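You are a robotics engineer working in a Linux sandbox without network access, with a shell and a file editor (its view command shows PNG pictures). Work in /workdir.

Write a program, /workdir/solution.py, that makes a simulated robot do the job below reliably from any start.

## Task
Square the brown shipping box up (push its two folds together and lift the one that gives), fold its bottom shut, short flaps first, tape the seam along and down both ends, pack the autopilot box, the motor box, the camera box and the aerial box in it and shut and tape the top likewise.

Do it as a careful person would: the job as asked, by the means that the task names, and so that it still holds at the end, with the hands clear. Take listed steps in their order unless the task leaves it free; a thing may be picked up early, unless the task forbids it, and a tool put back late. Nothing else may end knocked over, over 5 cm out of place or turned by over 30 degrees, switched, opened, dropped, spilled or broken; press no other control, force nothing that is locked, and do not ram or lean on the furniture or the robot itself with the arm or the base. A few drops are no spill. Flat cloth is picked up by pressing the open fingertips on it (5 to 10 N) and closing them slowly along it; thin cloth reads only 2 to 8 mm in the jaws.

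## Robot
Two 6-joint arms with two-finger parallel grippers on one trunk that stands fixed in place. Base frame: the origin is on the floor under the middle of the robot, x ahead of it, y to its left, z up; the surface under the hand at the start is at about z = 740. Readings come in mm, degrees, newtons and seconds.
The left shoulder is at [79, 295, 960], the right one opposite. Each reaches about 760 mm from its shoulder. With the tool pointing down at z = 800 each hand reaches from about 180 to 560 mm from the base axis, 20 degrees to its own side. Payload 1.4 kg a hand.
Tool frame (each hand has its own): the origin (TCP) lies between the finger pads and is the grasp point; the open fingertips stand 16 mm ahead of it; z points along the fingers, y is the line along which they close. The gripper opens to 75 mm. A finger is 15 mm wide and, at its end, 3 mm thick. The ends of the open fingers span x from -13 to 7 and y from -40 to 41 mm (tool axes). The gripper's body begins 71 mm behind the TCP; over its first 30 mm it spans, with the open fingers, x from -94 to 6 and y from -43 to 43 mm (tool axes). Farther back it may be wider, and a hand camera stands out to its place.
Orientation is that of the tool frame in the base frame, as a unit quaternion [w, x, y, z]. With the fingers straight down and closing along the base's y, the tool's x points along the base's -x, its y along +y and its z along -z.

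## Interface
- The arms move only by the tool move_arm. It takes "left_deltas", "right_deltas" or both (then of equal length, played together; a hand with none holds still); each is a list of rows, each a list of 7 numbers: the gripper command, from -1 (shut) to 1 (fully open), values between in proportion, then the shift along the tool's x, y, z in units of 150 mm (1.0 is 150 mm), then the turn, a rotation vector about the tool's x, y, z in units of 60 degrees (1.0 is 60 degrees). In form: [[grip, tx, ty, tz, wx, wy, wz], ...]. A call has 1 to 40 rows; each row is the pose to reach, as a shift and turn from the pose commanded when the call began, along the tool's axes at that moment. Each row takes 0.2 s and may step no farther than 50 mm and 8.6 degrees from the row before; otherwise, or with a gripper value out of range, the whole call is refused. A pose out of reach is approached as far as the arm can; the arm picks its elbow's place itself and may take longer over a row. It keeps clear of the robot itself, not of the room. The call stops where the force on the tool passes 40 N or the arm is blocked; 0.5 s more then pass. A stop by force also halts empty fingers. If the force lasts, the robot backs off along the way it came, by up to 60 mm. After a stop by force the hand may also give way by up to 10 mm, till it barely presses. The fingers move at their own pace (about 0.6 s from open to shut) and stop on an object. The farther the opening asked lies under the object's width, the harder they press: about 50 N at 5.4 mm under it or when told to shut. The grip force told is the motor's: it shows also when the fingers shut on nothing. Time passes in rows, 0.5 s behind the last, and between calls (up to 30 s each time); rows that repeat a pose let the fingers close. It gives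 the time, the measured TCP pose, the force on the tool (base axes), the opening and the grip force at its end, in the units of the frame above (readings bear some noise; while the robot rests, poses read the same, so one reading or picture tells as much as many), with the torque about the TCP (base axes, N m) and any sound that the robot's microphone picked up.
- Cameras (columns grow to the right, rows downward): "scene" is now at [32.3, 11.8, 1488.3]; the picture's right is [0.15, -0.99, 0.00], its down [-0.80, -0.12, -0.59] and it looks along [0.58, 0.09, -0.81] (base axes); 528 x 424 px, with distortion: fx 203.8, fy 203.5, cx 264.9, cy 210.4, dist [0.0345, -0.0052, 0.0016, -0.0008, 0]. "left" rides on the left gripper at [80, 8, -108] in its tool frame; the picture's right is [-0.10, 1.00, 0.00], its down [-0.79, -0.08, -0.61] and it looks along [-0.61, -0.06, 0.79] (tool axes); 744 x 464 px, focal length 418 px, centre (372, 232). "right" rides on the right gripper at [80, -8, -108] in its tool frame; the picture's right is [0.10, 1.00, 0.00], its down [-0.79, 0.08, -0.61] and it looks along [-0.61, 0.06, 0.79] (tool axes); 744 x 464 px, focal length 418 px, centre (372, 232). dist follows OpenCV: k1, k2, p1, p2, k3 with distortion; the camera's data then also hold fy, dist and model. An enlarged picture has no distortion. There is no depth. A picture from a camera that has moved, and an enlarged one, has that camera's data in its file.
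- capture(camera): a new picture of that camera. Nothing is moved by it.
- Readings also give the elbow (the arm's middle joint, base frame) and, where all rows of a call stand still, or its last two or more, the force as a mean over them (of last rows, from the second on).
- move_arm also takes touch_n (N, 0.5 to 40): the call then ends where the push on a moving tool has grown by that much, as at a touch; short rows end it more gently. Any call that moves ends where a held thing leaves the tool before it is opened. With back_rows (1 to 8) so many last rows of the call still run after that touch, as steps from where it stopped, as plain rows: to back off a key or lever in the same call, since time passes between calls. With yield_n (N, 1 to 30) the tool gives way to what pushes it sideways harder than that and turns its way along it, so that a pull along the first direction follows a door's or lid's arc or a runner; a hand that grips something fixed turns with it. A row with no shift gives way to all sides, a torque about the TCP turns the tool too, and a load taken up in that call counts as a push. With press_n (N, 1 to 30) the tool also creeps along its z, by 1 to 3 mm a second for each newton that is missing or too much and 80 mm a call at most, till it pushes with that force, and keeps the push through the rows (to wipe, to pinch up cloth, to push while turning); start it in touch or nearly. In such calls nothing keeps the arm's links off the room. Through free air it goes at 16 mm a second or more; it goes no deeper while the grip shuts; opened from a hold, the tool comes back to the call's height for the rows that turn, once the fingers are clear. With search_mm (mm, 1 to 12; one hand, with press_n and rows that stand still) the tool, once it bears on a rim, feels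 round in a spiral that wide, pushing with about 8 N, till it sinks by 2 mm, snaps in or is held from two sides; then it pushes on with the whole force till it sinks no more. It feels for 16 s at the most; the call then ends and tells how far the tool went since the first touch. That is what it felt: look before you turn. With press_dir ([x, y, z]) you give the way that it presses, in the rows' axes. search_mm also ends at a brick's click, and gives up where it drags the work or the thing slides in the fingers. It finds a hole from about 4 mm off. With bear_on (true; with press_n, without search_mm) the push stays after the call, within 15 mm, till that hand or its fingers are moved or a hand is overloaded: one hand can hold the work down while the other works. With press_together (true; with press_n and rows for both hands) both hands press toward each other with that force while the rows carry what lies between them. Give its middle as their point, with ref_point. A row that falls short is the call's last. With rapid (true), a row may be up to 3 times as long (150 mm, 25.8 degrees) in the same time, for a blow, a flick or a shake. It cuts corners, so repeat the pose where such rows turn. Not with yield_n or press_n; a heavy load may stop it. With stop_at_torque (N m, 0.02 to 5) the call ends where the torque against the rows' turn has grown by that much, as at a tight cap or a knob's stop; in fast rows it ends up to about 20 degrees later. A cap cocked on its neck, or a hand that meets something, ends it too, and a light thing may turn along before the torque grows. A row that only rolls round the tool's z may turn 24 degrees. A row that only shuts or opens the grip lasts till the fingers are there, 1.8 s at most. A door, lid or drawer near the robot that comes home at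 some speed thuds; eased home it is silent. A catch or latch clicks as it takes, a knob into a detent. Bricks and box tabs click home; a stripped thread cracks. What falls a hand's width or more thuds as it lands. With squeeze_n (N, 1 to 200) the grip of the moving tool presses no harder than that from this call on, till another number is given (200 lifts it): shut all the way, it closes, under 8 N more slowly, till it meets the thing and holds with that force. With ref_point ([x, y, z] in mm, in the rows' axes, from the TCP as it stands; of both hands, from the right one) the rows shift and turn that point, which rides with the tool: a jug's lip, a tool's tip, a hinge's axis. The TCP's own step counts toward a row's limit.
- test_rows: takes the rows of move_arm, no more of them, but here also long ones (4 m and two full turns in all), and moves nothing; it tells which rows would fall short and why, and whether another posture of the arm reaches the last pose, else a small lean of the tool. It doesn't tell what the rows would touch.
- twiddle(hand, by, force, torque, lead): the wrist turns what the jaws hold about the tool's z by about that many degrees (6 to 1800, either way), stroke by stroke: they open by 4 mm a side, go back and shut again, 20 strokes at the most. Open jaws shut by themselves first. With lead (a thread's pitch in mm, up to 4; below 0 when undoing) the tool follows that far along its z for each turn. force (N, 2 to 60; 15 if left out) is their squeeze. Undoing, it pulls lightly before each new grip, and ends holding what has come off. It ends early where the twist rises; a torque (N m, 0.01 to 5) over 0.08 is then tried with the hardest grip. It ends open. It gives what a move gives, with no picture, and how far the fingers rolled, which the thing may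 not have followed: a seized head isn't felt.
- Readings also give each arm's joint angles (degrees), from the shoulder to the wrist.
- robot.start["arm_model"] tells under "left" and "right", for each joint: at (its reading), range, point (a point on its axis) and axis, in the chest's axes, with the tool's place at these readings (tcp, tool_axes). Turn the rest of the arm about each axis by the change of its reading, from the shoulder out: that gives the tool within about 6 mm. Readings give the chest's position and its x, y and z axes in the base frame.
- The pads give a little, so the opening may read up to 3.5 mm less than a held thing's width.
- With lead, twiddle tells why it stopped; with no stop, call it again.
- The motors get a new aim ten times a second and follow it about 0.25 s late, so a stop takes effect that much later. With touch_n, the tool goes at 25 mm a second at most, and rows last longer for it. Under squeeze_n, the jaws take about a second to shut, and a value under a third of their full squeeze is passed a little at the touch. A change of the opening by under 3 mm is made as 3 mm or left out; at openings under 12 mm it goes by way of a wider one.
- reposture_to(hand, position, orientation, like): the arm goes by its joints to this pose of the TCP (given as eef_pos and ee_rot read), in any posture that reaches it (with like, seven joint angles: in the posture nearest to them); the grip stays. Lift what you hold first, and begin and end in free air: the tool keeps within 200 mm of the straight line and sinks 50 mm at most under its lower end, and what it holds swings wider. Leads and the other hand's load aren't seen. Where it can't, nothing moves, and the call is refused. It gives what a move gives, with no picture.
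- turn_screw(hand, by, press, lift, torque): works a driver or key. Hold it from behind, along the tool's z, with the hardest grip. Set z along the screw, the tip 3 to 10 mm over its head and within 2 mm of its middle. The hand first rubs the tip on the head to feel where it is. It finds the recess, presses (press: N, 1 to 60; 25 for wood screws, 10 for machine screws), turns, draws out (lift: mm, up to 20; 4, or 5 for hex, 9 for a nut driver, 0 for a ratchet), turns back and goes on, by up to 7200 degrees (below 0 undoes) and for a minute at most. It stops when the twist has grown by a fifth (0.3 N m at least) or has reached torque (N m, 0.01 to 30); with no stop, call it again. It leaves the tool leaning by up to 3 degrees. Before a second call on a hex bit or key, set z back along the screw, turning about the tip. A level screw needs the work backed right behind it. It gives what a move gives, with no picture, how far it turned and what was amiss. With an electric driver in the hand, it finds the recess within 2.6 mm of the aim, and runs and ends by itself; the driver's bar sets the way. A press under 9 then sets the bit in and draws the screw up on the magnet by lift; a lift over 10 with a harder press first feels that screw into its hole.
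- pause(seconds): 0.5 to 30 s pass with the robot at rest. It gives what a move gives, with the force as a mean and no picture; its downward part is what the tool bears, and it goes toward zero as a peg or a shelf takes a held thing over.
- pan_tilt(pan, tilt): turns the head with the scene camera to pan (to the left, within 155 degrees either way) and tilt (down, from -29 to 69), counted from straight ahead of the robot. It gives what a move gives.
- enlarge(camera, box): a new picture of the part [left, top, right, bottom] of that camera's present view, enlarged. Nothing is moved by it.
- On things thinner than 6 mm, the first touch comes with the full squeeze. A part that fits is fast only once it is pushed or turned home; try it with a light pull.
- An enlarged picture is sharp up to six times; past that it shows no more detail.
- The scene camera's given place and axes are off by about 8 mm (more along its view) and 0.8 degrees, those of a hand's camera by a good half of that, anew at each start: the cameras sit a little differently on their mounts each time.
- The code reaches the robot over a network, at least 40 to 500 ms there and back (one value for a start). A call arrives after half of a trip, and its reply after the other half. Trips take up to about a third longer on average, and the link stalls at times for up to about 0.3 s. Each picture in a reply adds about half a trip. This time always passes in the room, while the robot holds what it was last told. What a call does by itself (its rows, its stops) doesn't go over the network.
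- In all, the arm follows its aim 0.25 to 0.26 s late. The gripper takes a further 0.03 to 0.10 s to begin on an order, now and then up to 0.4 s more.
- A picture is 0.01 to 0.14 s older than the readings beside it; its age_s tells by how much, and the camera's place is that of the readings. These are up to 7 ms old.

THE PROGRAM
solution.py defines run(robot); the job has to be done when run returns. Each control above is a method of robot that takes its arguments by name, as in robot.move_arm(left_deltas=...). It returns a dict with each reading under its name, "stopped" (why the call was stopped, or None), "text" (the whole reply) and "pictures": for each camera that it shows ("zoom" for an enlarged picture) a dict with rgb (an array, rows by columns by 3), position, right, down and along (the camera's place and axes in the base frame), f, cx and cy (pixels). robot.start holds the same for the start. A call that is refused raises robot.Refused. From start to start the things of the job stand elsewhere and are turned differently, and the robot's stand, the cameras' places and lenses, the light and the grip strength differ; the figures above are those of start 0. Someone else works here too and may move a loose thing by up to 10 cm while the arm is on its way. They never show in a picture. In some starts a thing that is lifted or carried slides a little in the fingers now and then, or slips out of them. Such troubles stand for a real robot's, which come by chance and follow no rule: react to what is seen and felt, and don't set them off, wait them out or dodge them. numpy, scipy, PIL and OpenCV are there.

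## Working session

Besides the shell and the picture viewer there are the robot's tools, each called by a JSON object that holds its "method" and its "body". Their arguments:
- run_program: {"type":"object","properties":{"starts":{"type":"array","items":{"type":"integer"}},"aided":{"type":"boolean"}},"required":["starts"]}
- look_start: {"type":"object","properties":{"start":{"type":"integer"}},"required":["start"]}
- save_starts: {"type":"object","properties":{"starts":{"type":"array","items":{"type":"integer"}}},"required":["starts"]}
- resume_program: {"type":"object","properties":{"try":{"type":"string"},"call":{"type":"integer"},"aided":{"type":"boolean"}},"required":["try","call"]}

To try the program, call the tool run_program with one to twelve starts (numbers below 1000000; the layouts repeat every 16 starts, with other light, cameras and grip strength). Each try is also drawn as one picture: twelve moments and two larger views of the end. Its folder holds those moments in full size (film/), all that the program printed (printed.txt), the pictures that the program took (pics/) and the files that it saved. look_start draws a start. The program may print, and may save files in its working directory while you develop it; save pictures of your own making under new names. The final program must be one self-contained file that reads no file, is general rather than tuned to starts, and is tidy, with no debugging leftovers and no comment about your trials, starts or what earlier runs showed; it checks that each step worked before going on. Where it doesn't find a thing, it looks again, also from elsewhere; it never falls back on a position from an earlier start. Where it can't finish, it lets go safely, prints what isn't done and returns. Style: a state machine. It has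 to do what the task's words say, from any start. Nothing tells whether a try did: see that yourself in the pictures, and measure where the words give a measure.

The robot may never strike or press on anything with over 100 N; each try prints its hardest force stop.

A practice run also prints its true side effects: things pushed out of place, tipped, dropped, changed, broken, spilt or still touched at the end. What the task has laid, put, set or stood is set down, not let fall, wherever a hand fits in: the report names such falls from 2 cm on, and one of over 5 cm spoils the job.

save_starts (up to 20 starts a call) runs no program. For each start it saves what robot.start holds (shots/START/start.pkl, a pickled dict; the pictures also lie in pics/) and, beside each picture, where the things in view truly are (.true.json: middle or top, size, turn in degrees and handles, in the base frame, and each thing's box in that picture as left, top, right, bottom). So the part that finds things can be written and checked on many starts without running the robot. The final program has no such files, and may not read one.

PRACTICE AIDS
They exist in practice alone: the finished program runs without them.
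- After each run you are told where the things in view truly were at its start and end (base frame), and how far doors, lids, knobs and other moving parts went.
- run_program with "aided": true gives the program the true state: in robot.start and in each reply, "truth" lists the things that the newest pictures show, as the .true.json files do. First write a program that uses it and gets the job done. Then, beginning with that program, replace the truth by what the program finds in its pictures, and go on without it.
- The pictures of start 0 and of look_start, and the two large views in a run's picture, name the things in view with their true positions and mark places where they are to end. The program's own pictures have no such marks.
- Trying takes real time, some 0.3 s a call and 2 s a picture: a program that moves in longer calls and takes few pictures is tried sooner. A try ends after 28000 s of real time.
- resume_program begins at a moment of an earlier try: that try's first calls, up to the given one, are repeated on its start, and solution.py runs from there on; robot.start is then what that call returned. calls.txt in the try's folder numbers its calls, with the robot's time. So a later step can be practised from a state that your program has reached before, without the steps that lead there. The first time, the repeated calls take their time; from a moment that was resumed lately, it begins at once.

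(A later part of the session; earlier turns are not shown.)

```bash
cd /workdir && wc -l src/*.py && cat src/a_arm.py
```

```text
  499 src/a_arm.py
  280 src/b_eye.py
  535 src/c_job.py
  520 src/d_job.py
   80 src/e_main.py
 1914 total
"""Squares up a flat shipping box, shuts and tapes its bottom, packs four small boxes and shuts and tapes its top."""
import re
from collections import Counter
from functools import partial
from itertools import islice, product

import cv2
import numpy as np
from scipy.ndimage import binary_fill_holes
from scipy.optimize import least_squares
from scipy.spatial.transform import Rotation as Rot


class Trouble(Exception):
    """A step cannot be done as planned."""


class Moved(Trouble):
    """A thing is no longer where it was seen."""


# ---------------------------------------------------------------- geometry (mm, degrees, newtons)

UP = np.array([0.0, 0.0, 1.0])


def vec(*values):
    return np.array(values, float)


def unit(v):
    return np.asarray(v, float) / np.linalg.norm(v)


def sin(deg):
    return np.sin(np.radians(deg))


def cos(deg):
    return np.cos(np.radians(deg))


def rx(deg):
    return vec([1, 0, 0], [0, cos(deg), -sin(deg)], [0, sin(deg), cos(deg)])


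def ry(deg):
    return vec([cos(deg), 0, sin(deg)], [0, 1, 0], [-sin(deg), 0, cos(deg)])


def rz(deg):
    return vec([cos(deg), -sin(deg), 0], [sin(deg), cos(deg), 0], [0, 0, 1])


def bearing(v):
    return np.degrees(np.arctan2(v[1], v[0]))


def wrap(deg, period=360):
    return (deg + period / 2) % period - period / 2


def corners(xs, ys, zs):
    return np.array([(x, y, z) for x in xs for y in ys for z in zs], float)


def grid(xs, ys, z):
    return corners(xs, ys, (z,)).reshape(len(xs), len(ys), 3)


TABLE = 740.0
DOWN = np.diag([-1.0, 1.0, -1.0])


class Place:
    """Where a thing stands on the table and how it is turned."""

    def __init__(self, x, y, yaw):
        self.x, self.y, self.yaw = x, y, yaw
        self.p, self.R = vec(x, y, TABLE), rz(yaw)

    def at(self, *point):
        return self.p + self.R @ point

    def all(self, points):
        return self.p + points @ self.R.T

    def local(self, points):
        return (points - self.p) @ self.R

    def moved(self, u, v, turn=0.0):
        return Place(*self.at(u, v, 0)[:2], self.yaw + turn)

    def toward(self, other, share):
        return Place(*(self.p + (other.p - self.p) * share)[:2], self.yaw + wrap(other.yaw - self.yaw) * share)

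    def near(self, other, mm, deg):
        return np.linalg.norm(self.p - other.p) < mm and abs(wrap(self.yaw - other.yaw)) < deg


class Block:
    """The room that solids (arrays of points) take up, as an upright cuboid turned like a place."""

    def __init__(self, place, solids):
        points = place.local(np.concatenate(solids))
        self.place, self.low, self.high = place, points.min(axis=0), points.max(axis=0)

    def distance(self, points):
        local = self.place.local(points)
        return np.linalg.norm(np.maximum(np.maximum(self.low - local, local - self.high), 0), axis=-1)


def lean(heading, tilt, side=0.0):
    """A tool that points down, but by `tilt` toward the heading and by `side` to the left of it."""
    return rz(heading) @ rx(side) @ ry(-tilt) @ DOWN


# ---------------------------------------------------------------- the arms

LEFT, RIGHT = 1, -1
LIMITS = vec([-148, 173], [-88, 118], [2, 175], [-88, 88], [2, 178], [-118, 118])
STIFFNESS = vec(80, 80, 80, 10, 10, 10)
FRICTION = vec(0.23, 0.55, 0.38, 0.28, 0.32, 0.28)
MOST_BEND, MOST_GROWTH = 126.0, 27.0
FLANGE = vec([0, 0, 1], [0, 1, 0], [-1, 0, 0])
WRIST_TO_TCP = vec(44, 0, 166.3)
TIP, CORNER = vec(0, 0, 16), vec(7, 0, 16)
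LENS = vec(80, 0, -108)
GRIPPER = vec([-46, 0, -100, 48], [-44, 0, -160, 44], [25, 0, -120, 28], [80, 0, -108, 29])
FINGER = vec([-3, 2, 10, 6], [-11, 7, -10, 12], [-22, 11, -33, 17], [-38, 14, -55, 22])


def arm_base(side):
    return vec(60, 300 * side, 960)


def forward(side, q):
    """The tool's position and axes at these joint angles, and the points and axes of the six joints."""
    R0 = rz(-side * q[0])
    shoulder = arm_base(side) + R0 @ [20, 0, 0]
    elbow = shoulder + R0 @ ry(q[1]) @ [0, 0, 264]
    wrist = elbow + R0 @ ry(q[1] + q[2] - 90) @ [245, 0, 60]
    R3 = R0 @ ry(q[1] + q[2] + q[3] - 90)
    swivel = wrist + R3 @ [74, 0, 0]
    R = R3 @ rz(side * (q[4] - 90)) @ rx(-side * q[5]) @ FLANGE
    points = np.array([arm_base(side), shoulder, elbow, wrist, swivel, swivel])
    axes = np.array([-side * UP, R0[:, 1], R0[:, 1], R0[:, 1], side * R3[:, 2], -side * R[:, 2]])
    return swivel + R @ WRIST_TO_TCP, R, points, axes


def inverse(side, p, R):
    """The joint angles for a pose, and how much farther the arm could stretch."""
    w = p - R @ WRIST_TO_TCP - arm_base(side)
    L = rz(-bearing(w)) @ R @ FLANGE.T
    swivel = np.degrees(np.arcsin(np.clip(L[1, 0], -1, 1)))
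    pitch = wrap(bearing((L[0, 0], -L[2, 0])) - 60) + 60
    M = rz(-swivel) @ ry(-pitch) @ L
    out, up = np.hypot(w[0], w[1]) - 20 - 74 * cos(pitch), w[2] + 74 * sin(pitch)
    a, b, span = 264.0, np.hypot(245, 60), np.hypot(out, up)
    d = np.clip(span, 15.0, a + b - 0.01)
    bend = 180 - np.degrees(np.arccos((a * a + b * b - d * d) / (2 * a * b)))
    q2 = bearing((up, out)) - np.degrees(np.arccos((a * a + d * d - b * b) / (2 * a * d)))
    q3 = bend + bearing((245, 60))
    q = vec(-side * bearing(w), q2, q3, pitch - q2 - q3 + 90, 90 + side * swivel, -side * bearing(M[1:, 1]))
    return q, a + b - 2 - span


def plate_room(side, q):
    """How far the wrist and its camera keep from the plate that carries the arms."""
    p, R, joints, _ = forward(side, q)
    parts = [(p + R @ LENS, 30), (joints[3], 46), (joints[4], 34)]
    return min(np.hypot(max(c[0] - 165, 0), max(c[2] - 857, 0)) - r for c, r in parts)


class Aim:
    """A pose of a hand, its grip command, and the push that it gives there at a point of the tool."""

    def __init__(self, p=None, R=None, grip=None, push=(0, 0, 0), at=TIP):
        self.p, self.R, self.grip, self.push, self.at = p, R, grip, vec(*push), at

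    def after(self, last):
        p, R, grip = (b if a is None else a for a, b in zip((self.p, self.R, self.grip), (last.p, last.R, last.grip)))
        return Aim(p, R, grip, self.push, self.at)

    def point(self):
        return self.p + self.R @ self.at

    def shifted(self, by, grip=None, push=(0, 0, 0)):
        return Aim(self.p + by, self.R, self.grip if grip is None else grip, push, self.at)

    def back(self, mm, grip=None):
        return self.shifted(-mm * self.R[:, 2], grip)

    def wrench(self):
        return np.r_[self.push, np.cross(self.R @ self.at / 1000, self.push)]


SHUT = -1.0


def gap(mm):
    """The grip command for an opening."""
    return min(mm / 37.5 - 1, 1.0)


def point_aim(point, R, grip=SHUT, push=(0, 0, 0), at=TIP):
    return Aim(point - R @ at, R, grip, push, at)


class Hand:
    """What a hand reads and is told. Its aims are true poses: its joints read off by `zero`, its place by `offset`."""

    def __init__(self, name, side, reply):
        self.name, self.side = name, side
        self.zero, self.offset = np.zeros(6), np.zeros(3)
        self.bear()
        self.read(reply)
        self.rest(gap(self.width), self.reading)

    def bear(self, weight=0.0, at=(0, 0, 0), bulk=()):
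        """Notes what the hand holds: its weight, where that acts, and balls (x, y, z, radius) round it."""
        self.weight, self.weight_at, self.bulk = weight, vec(*at), np.reshape(bulk, (-1, 4))

    def read(self, reply):
        w, x, y, z = reply[self.name + '_ee_rot']
        self.reading = vec(*reply[self.name + '_eef_pos']), Rot.from_quat([x, y, z, w]).as_matrix()
        self.q = np.delete(vec(*reply[self.name + '_joint angles']), 2)
        self.width = reply[self.name + '_grip_width']
        self.p, self.R = self.pose(self.q)

    def adjust(self, zero, offset):
        q = self.joints(self.aim.p, self.aim.R)
        self.zero, self.offset = zero, offset
        (self.p, self.R), self.aim = self.pose(self.q), self.posed(q, self.aim.grip)

    def pose(self, q):
        p, R = forward(self.side, q + self.zero)[:2]
        return p + self.offset, R

    def rest(self, grip, sent):
        """Makes the hand aim where it is, given the pose that it was last sent to."""
        self.sent, self.aim = sent, Aim(self.p, self.R, grip)
        self.lead, self.bias, self.bend = np.zeros(6), np.zeros(6), 0.0

    def point(self, at=TIP):
        return self.p + self.R @ at

    def error(self):
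        return self.point(self.aim.at) - self.aim.point()

    def joints(self, p, R):
        return inverse(self.side, p - self.offset, R)[0] - self.zero

    def margins(self, aim):
        """The margins of an aim to the joints' limits, to full stretch and to the plate. Below 0 it is out of reach."""
        q, stretch = inverse(self.side, aim.p - self.offset, aim.R)
        q = q - self.zero
        return np.r_[q - LIMITS[:, 0], LIMITS[:, 1] - q, stretch / 5, plate_room(self.side, q)]

    def leeway(self, *aims):
        return min(self.margins(aim).min() for aim in aims)

    def reachable(self, aim):
        """The aim, with the tool leaning a little about its point if that brings it within reach."""
        def leant(turn):
            return point_aim(aim.point(), Rot.from_rotvec(np.radians(turn)).as_matrix() @ aim.R, aim.grip, aim.push, aim.at)

        if self.leeway(aim) > 1:
            return aim
        turn = least_squares(lambda t: np.r_[t, 10 * np.minimum(self.margins(leant(t)) - 1.5, 0)], np.zeros(3)).x
        return leant(turn) if np.linalg.norm(turn) < 20 else aim

    def azimuth(self, point):
        return bearing(point - arm_base(self.side))

    def posed(self, q, grip=None):
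        return Aim(*self.pose(q), grip)

    def balls(self, aim):
        """Balls round the hand, its forearm and its load: their centres and radii."""
        finger = FINGER + (0, 18.75 * (1 + (self.aim.grip if aim.grip is None else aim.grip)), 0, 0)
        parts = np.r_[GRIPPER, finger, finger * (1, -1, 1, 1), self.bulk]
        elbow, wrist, swivel = forward(self.side, self.joints(aim.p, aim.R) + self.zero)[2][2:5] + self.offset
        arm = [swivel, wrist, wrist + (elbow - wrist) / 3, wrist + (elbow - wrist) / 1.5]
        return np.r_[aim.p + parts[:, :3] @ aim.R.T, arm], np.r_[parts[:, 3], 42, 45, 42, 42]

    def room(self, aim, blocks, others=()):
        """How far the hand keeps from the table, from each block, and from each other set of balls."""
        centres, radii = self.balls(aim)
        gaps = [centres[:, 2] - TABLE] + [block.distance(centres) for block in blocks]
        gaps += [np.min(np.linalg.norm(centres[:, None] - c, axis=2) - r, axis=1) for c, r in others]
        return np.min(np.array(gaps) - radii, axis=1)

    def route(self, aim, blocks, others):
        """Three aims between which the joints can swing to an aim, raising the arm as far as things in the way need."""
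        q0, q1 = self.joints(self.aim.p, self.aim.R), self.joints(aim.p, aim.R)
        need = np.minimum(20, np.minimum(self.room(self.aim, blocks, others), self.room(aim, blocks, others)) - 3)
        least, best = min(self.leeway(self.aim), 0.0) - 0.4, (-np.inf, None)
        raises = [vec(0, -up, fold, 0, 0, 0) for up, fold in ((0, 0), (10, 0), (22, 0), (22, 14), (38, 0), (45, 22))]
        for a, b in sorted(product(raises, raises), key=lambda pair: np.abs(pair).sum()):
            stops = [q0, q0 + a, q1 + b, q1]
            way = [q for u, v in zip(stops, stops[1:]) for q in np.linspace(u, v, int(np.abs(v - u).max() / 5) + 2)]
            aims = [self.posed(q, aim.grip) for q in way]
            if self.leeway(*aims) > least and all(np.allclose(self.joints(m.p, m.R), q, atol=1) for m, q in zip(aims, way)):
                spare = min(np.min(self.room(m, blocks, others) - need) for m in aims)
                best = max(best, (spare, stops), key=lambda b: b[0])
                if spare >= 0:
                    break
        if best[0] < -18:
            raise Trouble('the %s hand finds no way to %s' % (self.name, np.round(aim.p)))
        return [self.posed(best[1][1]), self.posed(best[1][2], aim.grip), aim]

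    def way(self, start, end, swing=False):
        """The pose at each share of a leg: on a straight line, or with the joints turning evenly."""
        if swing:
            q0, q1 = self.joints(start.p, start.R), self.joints(end.p, end.R)
            return lambda share: self.pose(q0 + (q1 - q0) * share)
        turn = Rot.from_matrix(start.R.T @ end.R).as_rotvec()
        a, b = start.p + start.R @ end.at, end.point()

        def straight(share):
            R = start.R @ Rot.from_rotvec(turn * share).as_matrix()
            return a + (b - a) * share - R @ end.at, R
        return straight

    def command(self, q, wrench):
        """The pose to ask for, and how far off it lies, for the soft joints to give (most of) a wrench at q."""
        p, R, points, axes = forward(self.side, q + self.zero)
        unbent, room = forward(self.side, q)[0], min(plate_room(self.side, q) / 2, 16)
        for share in np.arange(1.0, 0.0, -0.03):
            force = share * wrench[:3] + UP * self.weight
            torque = share * wrench[3:] + np.cross(R @ self.weight_at / 1000, UP) * self.weight
            load = np.sum(axes * (torque + np.cross((p - points) / 1000, force)), axis=1)
            asked = np.clip(q + np.degrees(load / STIFFNESS) + self.lead + self.bias, LIMITS[:, 0] + 0.3, LIMITS[:, 1] - 0.3)
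            asked[2] = max(asked[2], 20.0)
            pose = forward(self.side, asked)[:2]
            bend = np.linalg.norm(pose[0] - unbent)
            if bend < MOST_BEND and plate_room(self.side, asked) > room:
                break
        return pose + (bend,)

    def correct(self, gain=0.8, most=6.0):
        """Adds what the hand still lacks of its aim to its command, up to a push of about `most` newtons."""
        bias = self.bias + gain * (self.joints(self.aim.p, self.aim.R) - self.q)
        self.bias = bias / max(1.0, np.max(np.abs(bias) / (most * vec(0.3, 0.3, 0.3, 1.2, 1.0, 0.6))))


def rows_needed(poses, step):
    """How many rows a list of evenly spaced poses takes."""
    pace = max(max(np.linalg.norm(b[0] - a[0]) / step, np.degrees(Rot.from_matrix(a[1].T @ b[1]).magnitude()) / 7.5)
               for a, b in zip(poses, poses[1:]))
    return max(1, int(np.ceil((len(poses) - 1) * pace)))


FELL_SHORT = re.compile(r'(left|right) hand out of reach.*?row (\d+).*?short by ([\d.]+) mm')


class Leg:
    """A stretch of motion: aims by hand, its least number of rows, its longest step, and whether the joints swing."""

    def __init__(self, aims, rows=1, step=40.0, swing=False):
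        self.aims, self.rows, self.step, self.swing = aims, rows, step, swing


class Rig:
    """Moves the two soft arms, feeding forward the forces, loads and joint friction that would bend them off."""

    def __init__(self, robot):
        self.robot, self.heard, self.snaps, self.stopped = robot, '', 0, None
        self.hands = Hand('left', LEFT, robot.start), Hand('right', RIGHT, robot.start)

    def go(self, *legs, **options):
        """Plays legs (a bare dict of aims is a plain leg). Tells whether they ran without a stop."""
        legs = [leg if isinstance(leg, Leg) else Leg(leg) for leg in legs]
        used = [h for h in self.hands if any(h in leg.aims for leg in legs)]
        now, plan = {h: h.aim for h in used}, {h: [] for h in used}
        for leg in legs:
            to = {h: h.reachable(leg.aims[h].after(now[h])) if h in leg.aims else now[h] for h in used}
            ways = {h: h.way(now[h], to[h], leg.swing) for h in used}
            n = max([leg.rows] + [int(np.linalg.norm(to[h].push - now[h].push) / 4 + 0.99) for h in used] +
                    [rows_needed([way(s) for s in np.linspace(0, 1, 9)], leg.step) for way in ways.values()])
            for h in used:
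                least = min(h.leeway(now[h]), 0.0) - 0.5
                for s in np.arange(1, n + 1) / n:
                    aim = h.reachable(Aim(*ways[h](s), at=to[h].at))
                    if h.leeway(aim) < least:
                        raise Trouble('the %s hand cannot reach %s' % (h.name, np.round(aim.p)))
                    wrench = now[h].wrench() * (1 - s) + to[h].wrench() * s
                    grip = now[h].grip if leg.swing and s < 0.5 else to[h].grip
                    plan[h].append((h.joints(aim.p, aim.R), wrench, grip, leg.swing and h in leg.aims))
            now = to
        rows = {h: self.commands(h, plan[h]) for h in used}
        for h in used:
            h.aim = now[h]
        return self.send(rows, options)

    def do(self, *legs, **options):
        if not self.go(*legs, **options):
            raise Trouble('a move was stopped: %s' % self.stopped)
        for h in self.hands:
            if np.linalg.norm(h.error()) > 42:
                raise Trouble('the %s hand is held up' % h.name)

    def travel(self, aims, blocks):
        """Takes hands through free air to their aims: together, or in turn where they would meet."""
        routes = {}
        for h, aim in aims.items():
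            others = [o.balls(a) for o in self.hands if o is not h for a in (o.aim, aims.get(o, o.aim))]
            routes[h] = [h.aim] + h.route(h.reachable(aim), blocks, others)
        for group in [[h] for h in aims] if len(aims) > 1 and self.meet(routes) else [list(aims)]:
            legs = [Leg({h: routes[h][k + 1] for h in group}, swing=True) for k in range(3)
                    if any(np.linalg.norm(routes[h][k + 1].p - routes[h][k].p) > 0.5 for h in group)]
            self.do(*legs or [{h: aims[h] for h in group}])

    def meet(self, routes):
        """Whether the hands would come too near each other on these routes."""
        gaps = []
        for k, share in product(range(3), np.linspace(0, 1, 9)):
            left, right = (Aim(*h.way(*routes[h][k:k + 2], True)(share), 1.0) for h in self.hands)
            gaps.append(self.hands[0].room(left, [], [self.hands[1].balls(right)])[1])
        return min(gaps) < min(25, gaps[0] - 3, gaps[-1] - 3)

    @staticmethod
    def commands(h, plan):
        rows, last = [], h.joints(h.aim.p, h.aim.R)
        for q, wrench, grip, afresh in plan:
            h.lead, last = np.clip(h.lead + q - last, -FRICTION, FRICTION), q
            h.bias = h.bias * (0.6 if afresh else 1.0)
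            rows.append(h.command(q, wrench) + (grip,))
        return rows

    @staticmethod
    def at_once(rows):
        """How many rows make a call: a push that grows much within one would be taken for a blocked arm."""
        count = 40
        for h in rows[0]:
            bends = vec(h.bend, *(row[h][2] for row in rows))
            count = min(count, *np.flatnonzero(bends - np.minimum.accumulate(bends) > MOST_GROWTH) - 1, 40)
        return max(count, 1)

    def send(self, rows, options):
        """Sends rows, parting those that step too far. After a stop the hands aim where they are."""
        fine, last, self.heard = [], {h: h.sent for h in rows}, ''
        for row in zip(*rows.values()):
            row = dict(zip(rows, row))
            n = max(rows_needed([last[h], row[h]], 46.0) for h in rows)
            ways = {h: h.way(Aim(*last[h]), Aim(*row[h][:2], at=np.zeros(3))) for h in rows}
            fine += [{h: ways[h](k / n) + row[h][2:] for h in rows} for k in range(1, n + 1)]
            last = {h: row[h][:2] for h in rows}
        while fine:
            part, deltas = fine[:self.at_once(fine)], {}
            for h in rows:
                p0, R0 = h.sent
                deltas[h.name + '_deltas'] = [
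                    np.r_[grip, R0.T @ (p - p0) / 150, np.degrees(Rot.from_matrix(R0.T @ R).as_rotvec()) / 60].tolist()
                    for p, R, _, grip in (row[h] for row in part)]
            reply = self.note(self.robot.move_arm(**deltas, **options))
            short = {hand: (int(row), float(mm)) for hand, row, mm in FELL_SHORT.findall(reply['text'])}
            count = min([len(part)] + [row for row, _ in short.values()])
            for h in rows:
                (p, R, h.bend, grip), before = part[count - 1][h], part[count - 2][h][0] if count > 1 else h.sent[0]
                lacking = short.get(h.name, (0, 0.0))[1]
                h.sent = p + (before - p) * lacking / max(np.linalg.norm(before - p), lacking, 1e-6), R
                if reply['stopped']:
                    h.rest(part[0][h][3], h.reading)
                elif any(mm > 8 for _, mm in short.values()):
                    h.rest(grip, h.sent)
                    self.stopped = 'it would meet the robot'
            if self.stopped:
                return False
            fine = fine[count:]
        return True

    def note(self, reply):
        for h in self.hands:
            h.read(reply)
        self.stopped = reply['stopped']
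        heard = ' '.join(line for line in reply['text'].splitlines() if line.startswith('heard'))
        self.heard, self.snaps = self.heard + heard, self.snaps + ('snap' in heard)
        return reply

    def resync(self, h):
        """Sends a free hand to its aim by an absolute order if it is far off: a stop leaves its command unknown."""
        if np.linalg.norm(h.error()) > 7 or Rot.from_matrix(h.R.T @ h.aim.R).magnitude() > np.radians(1.8):
            h.sent, h.bias = forward(h.side, h.joints(h.aim.p, h.aim.R))[:2], np.zeros(6)
            self.note(self.robot.reposture_to(hand=h.name, position=h.sent[0].tolist(), like=np.insert(h.q, 2, 0).tolist(),
                                              orientation=np.roll(Rot.from_matrix(h.sent[1]).as_quat(), 1).tolist()))

    def wait(self, seconds):
        self.note(self.robot.pause(seconds=seconds))

    def settle(self, *hands, within=2.0, tries=3):
        """Brings free hands onto their aims."""
        for _ in range(tries):
            off = [h for h in hands if np.linalg.norm(h.error()) > within]
            for h in off:
                h.correct()
            if off:
                self.go({h: h.aim for h in off})
```

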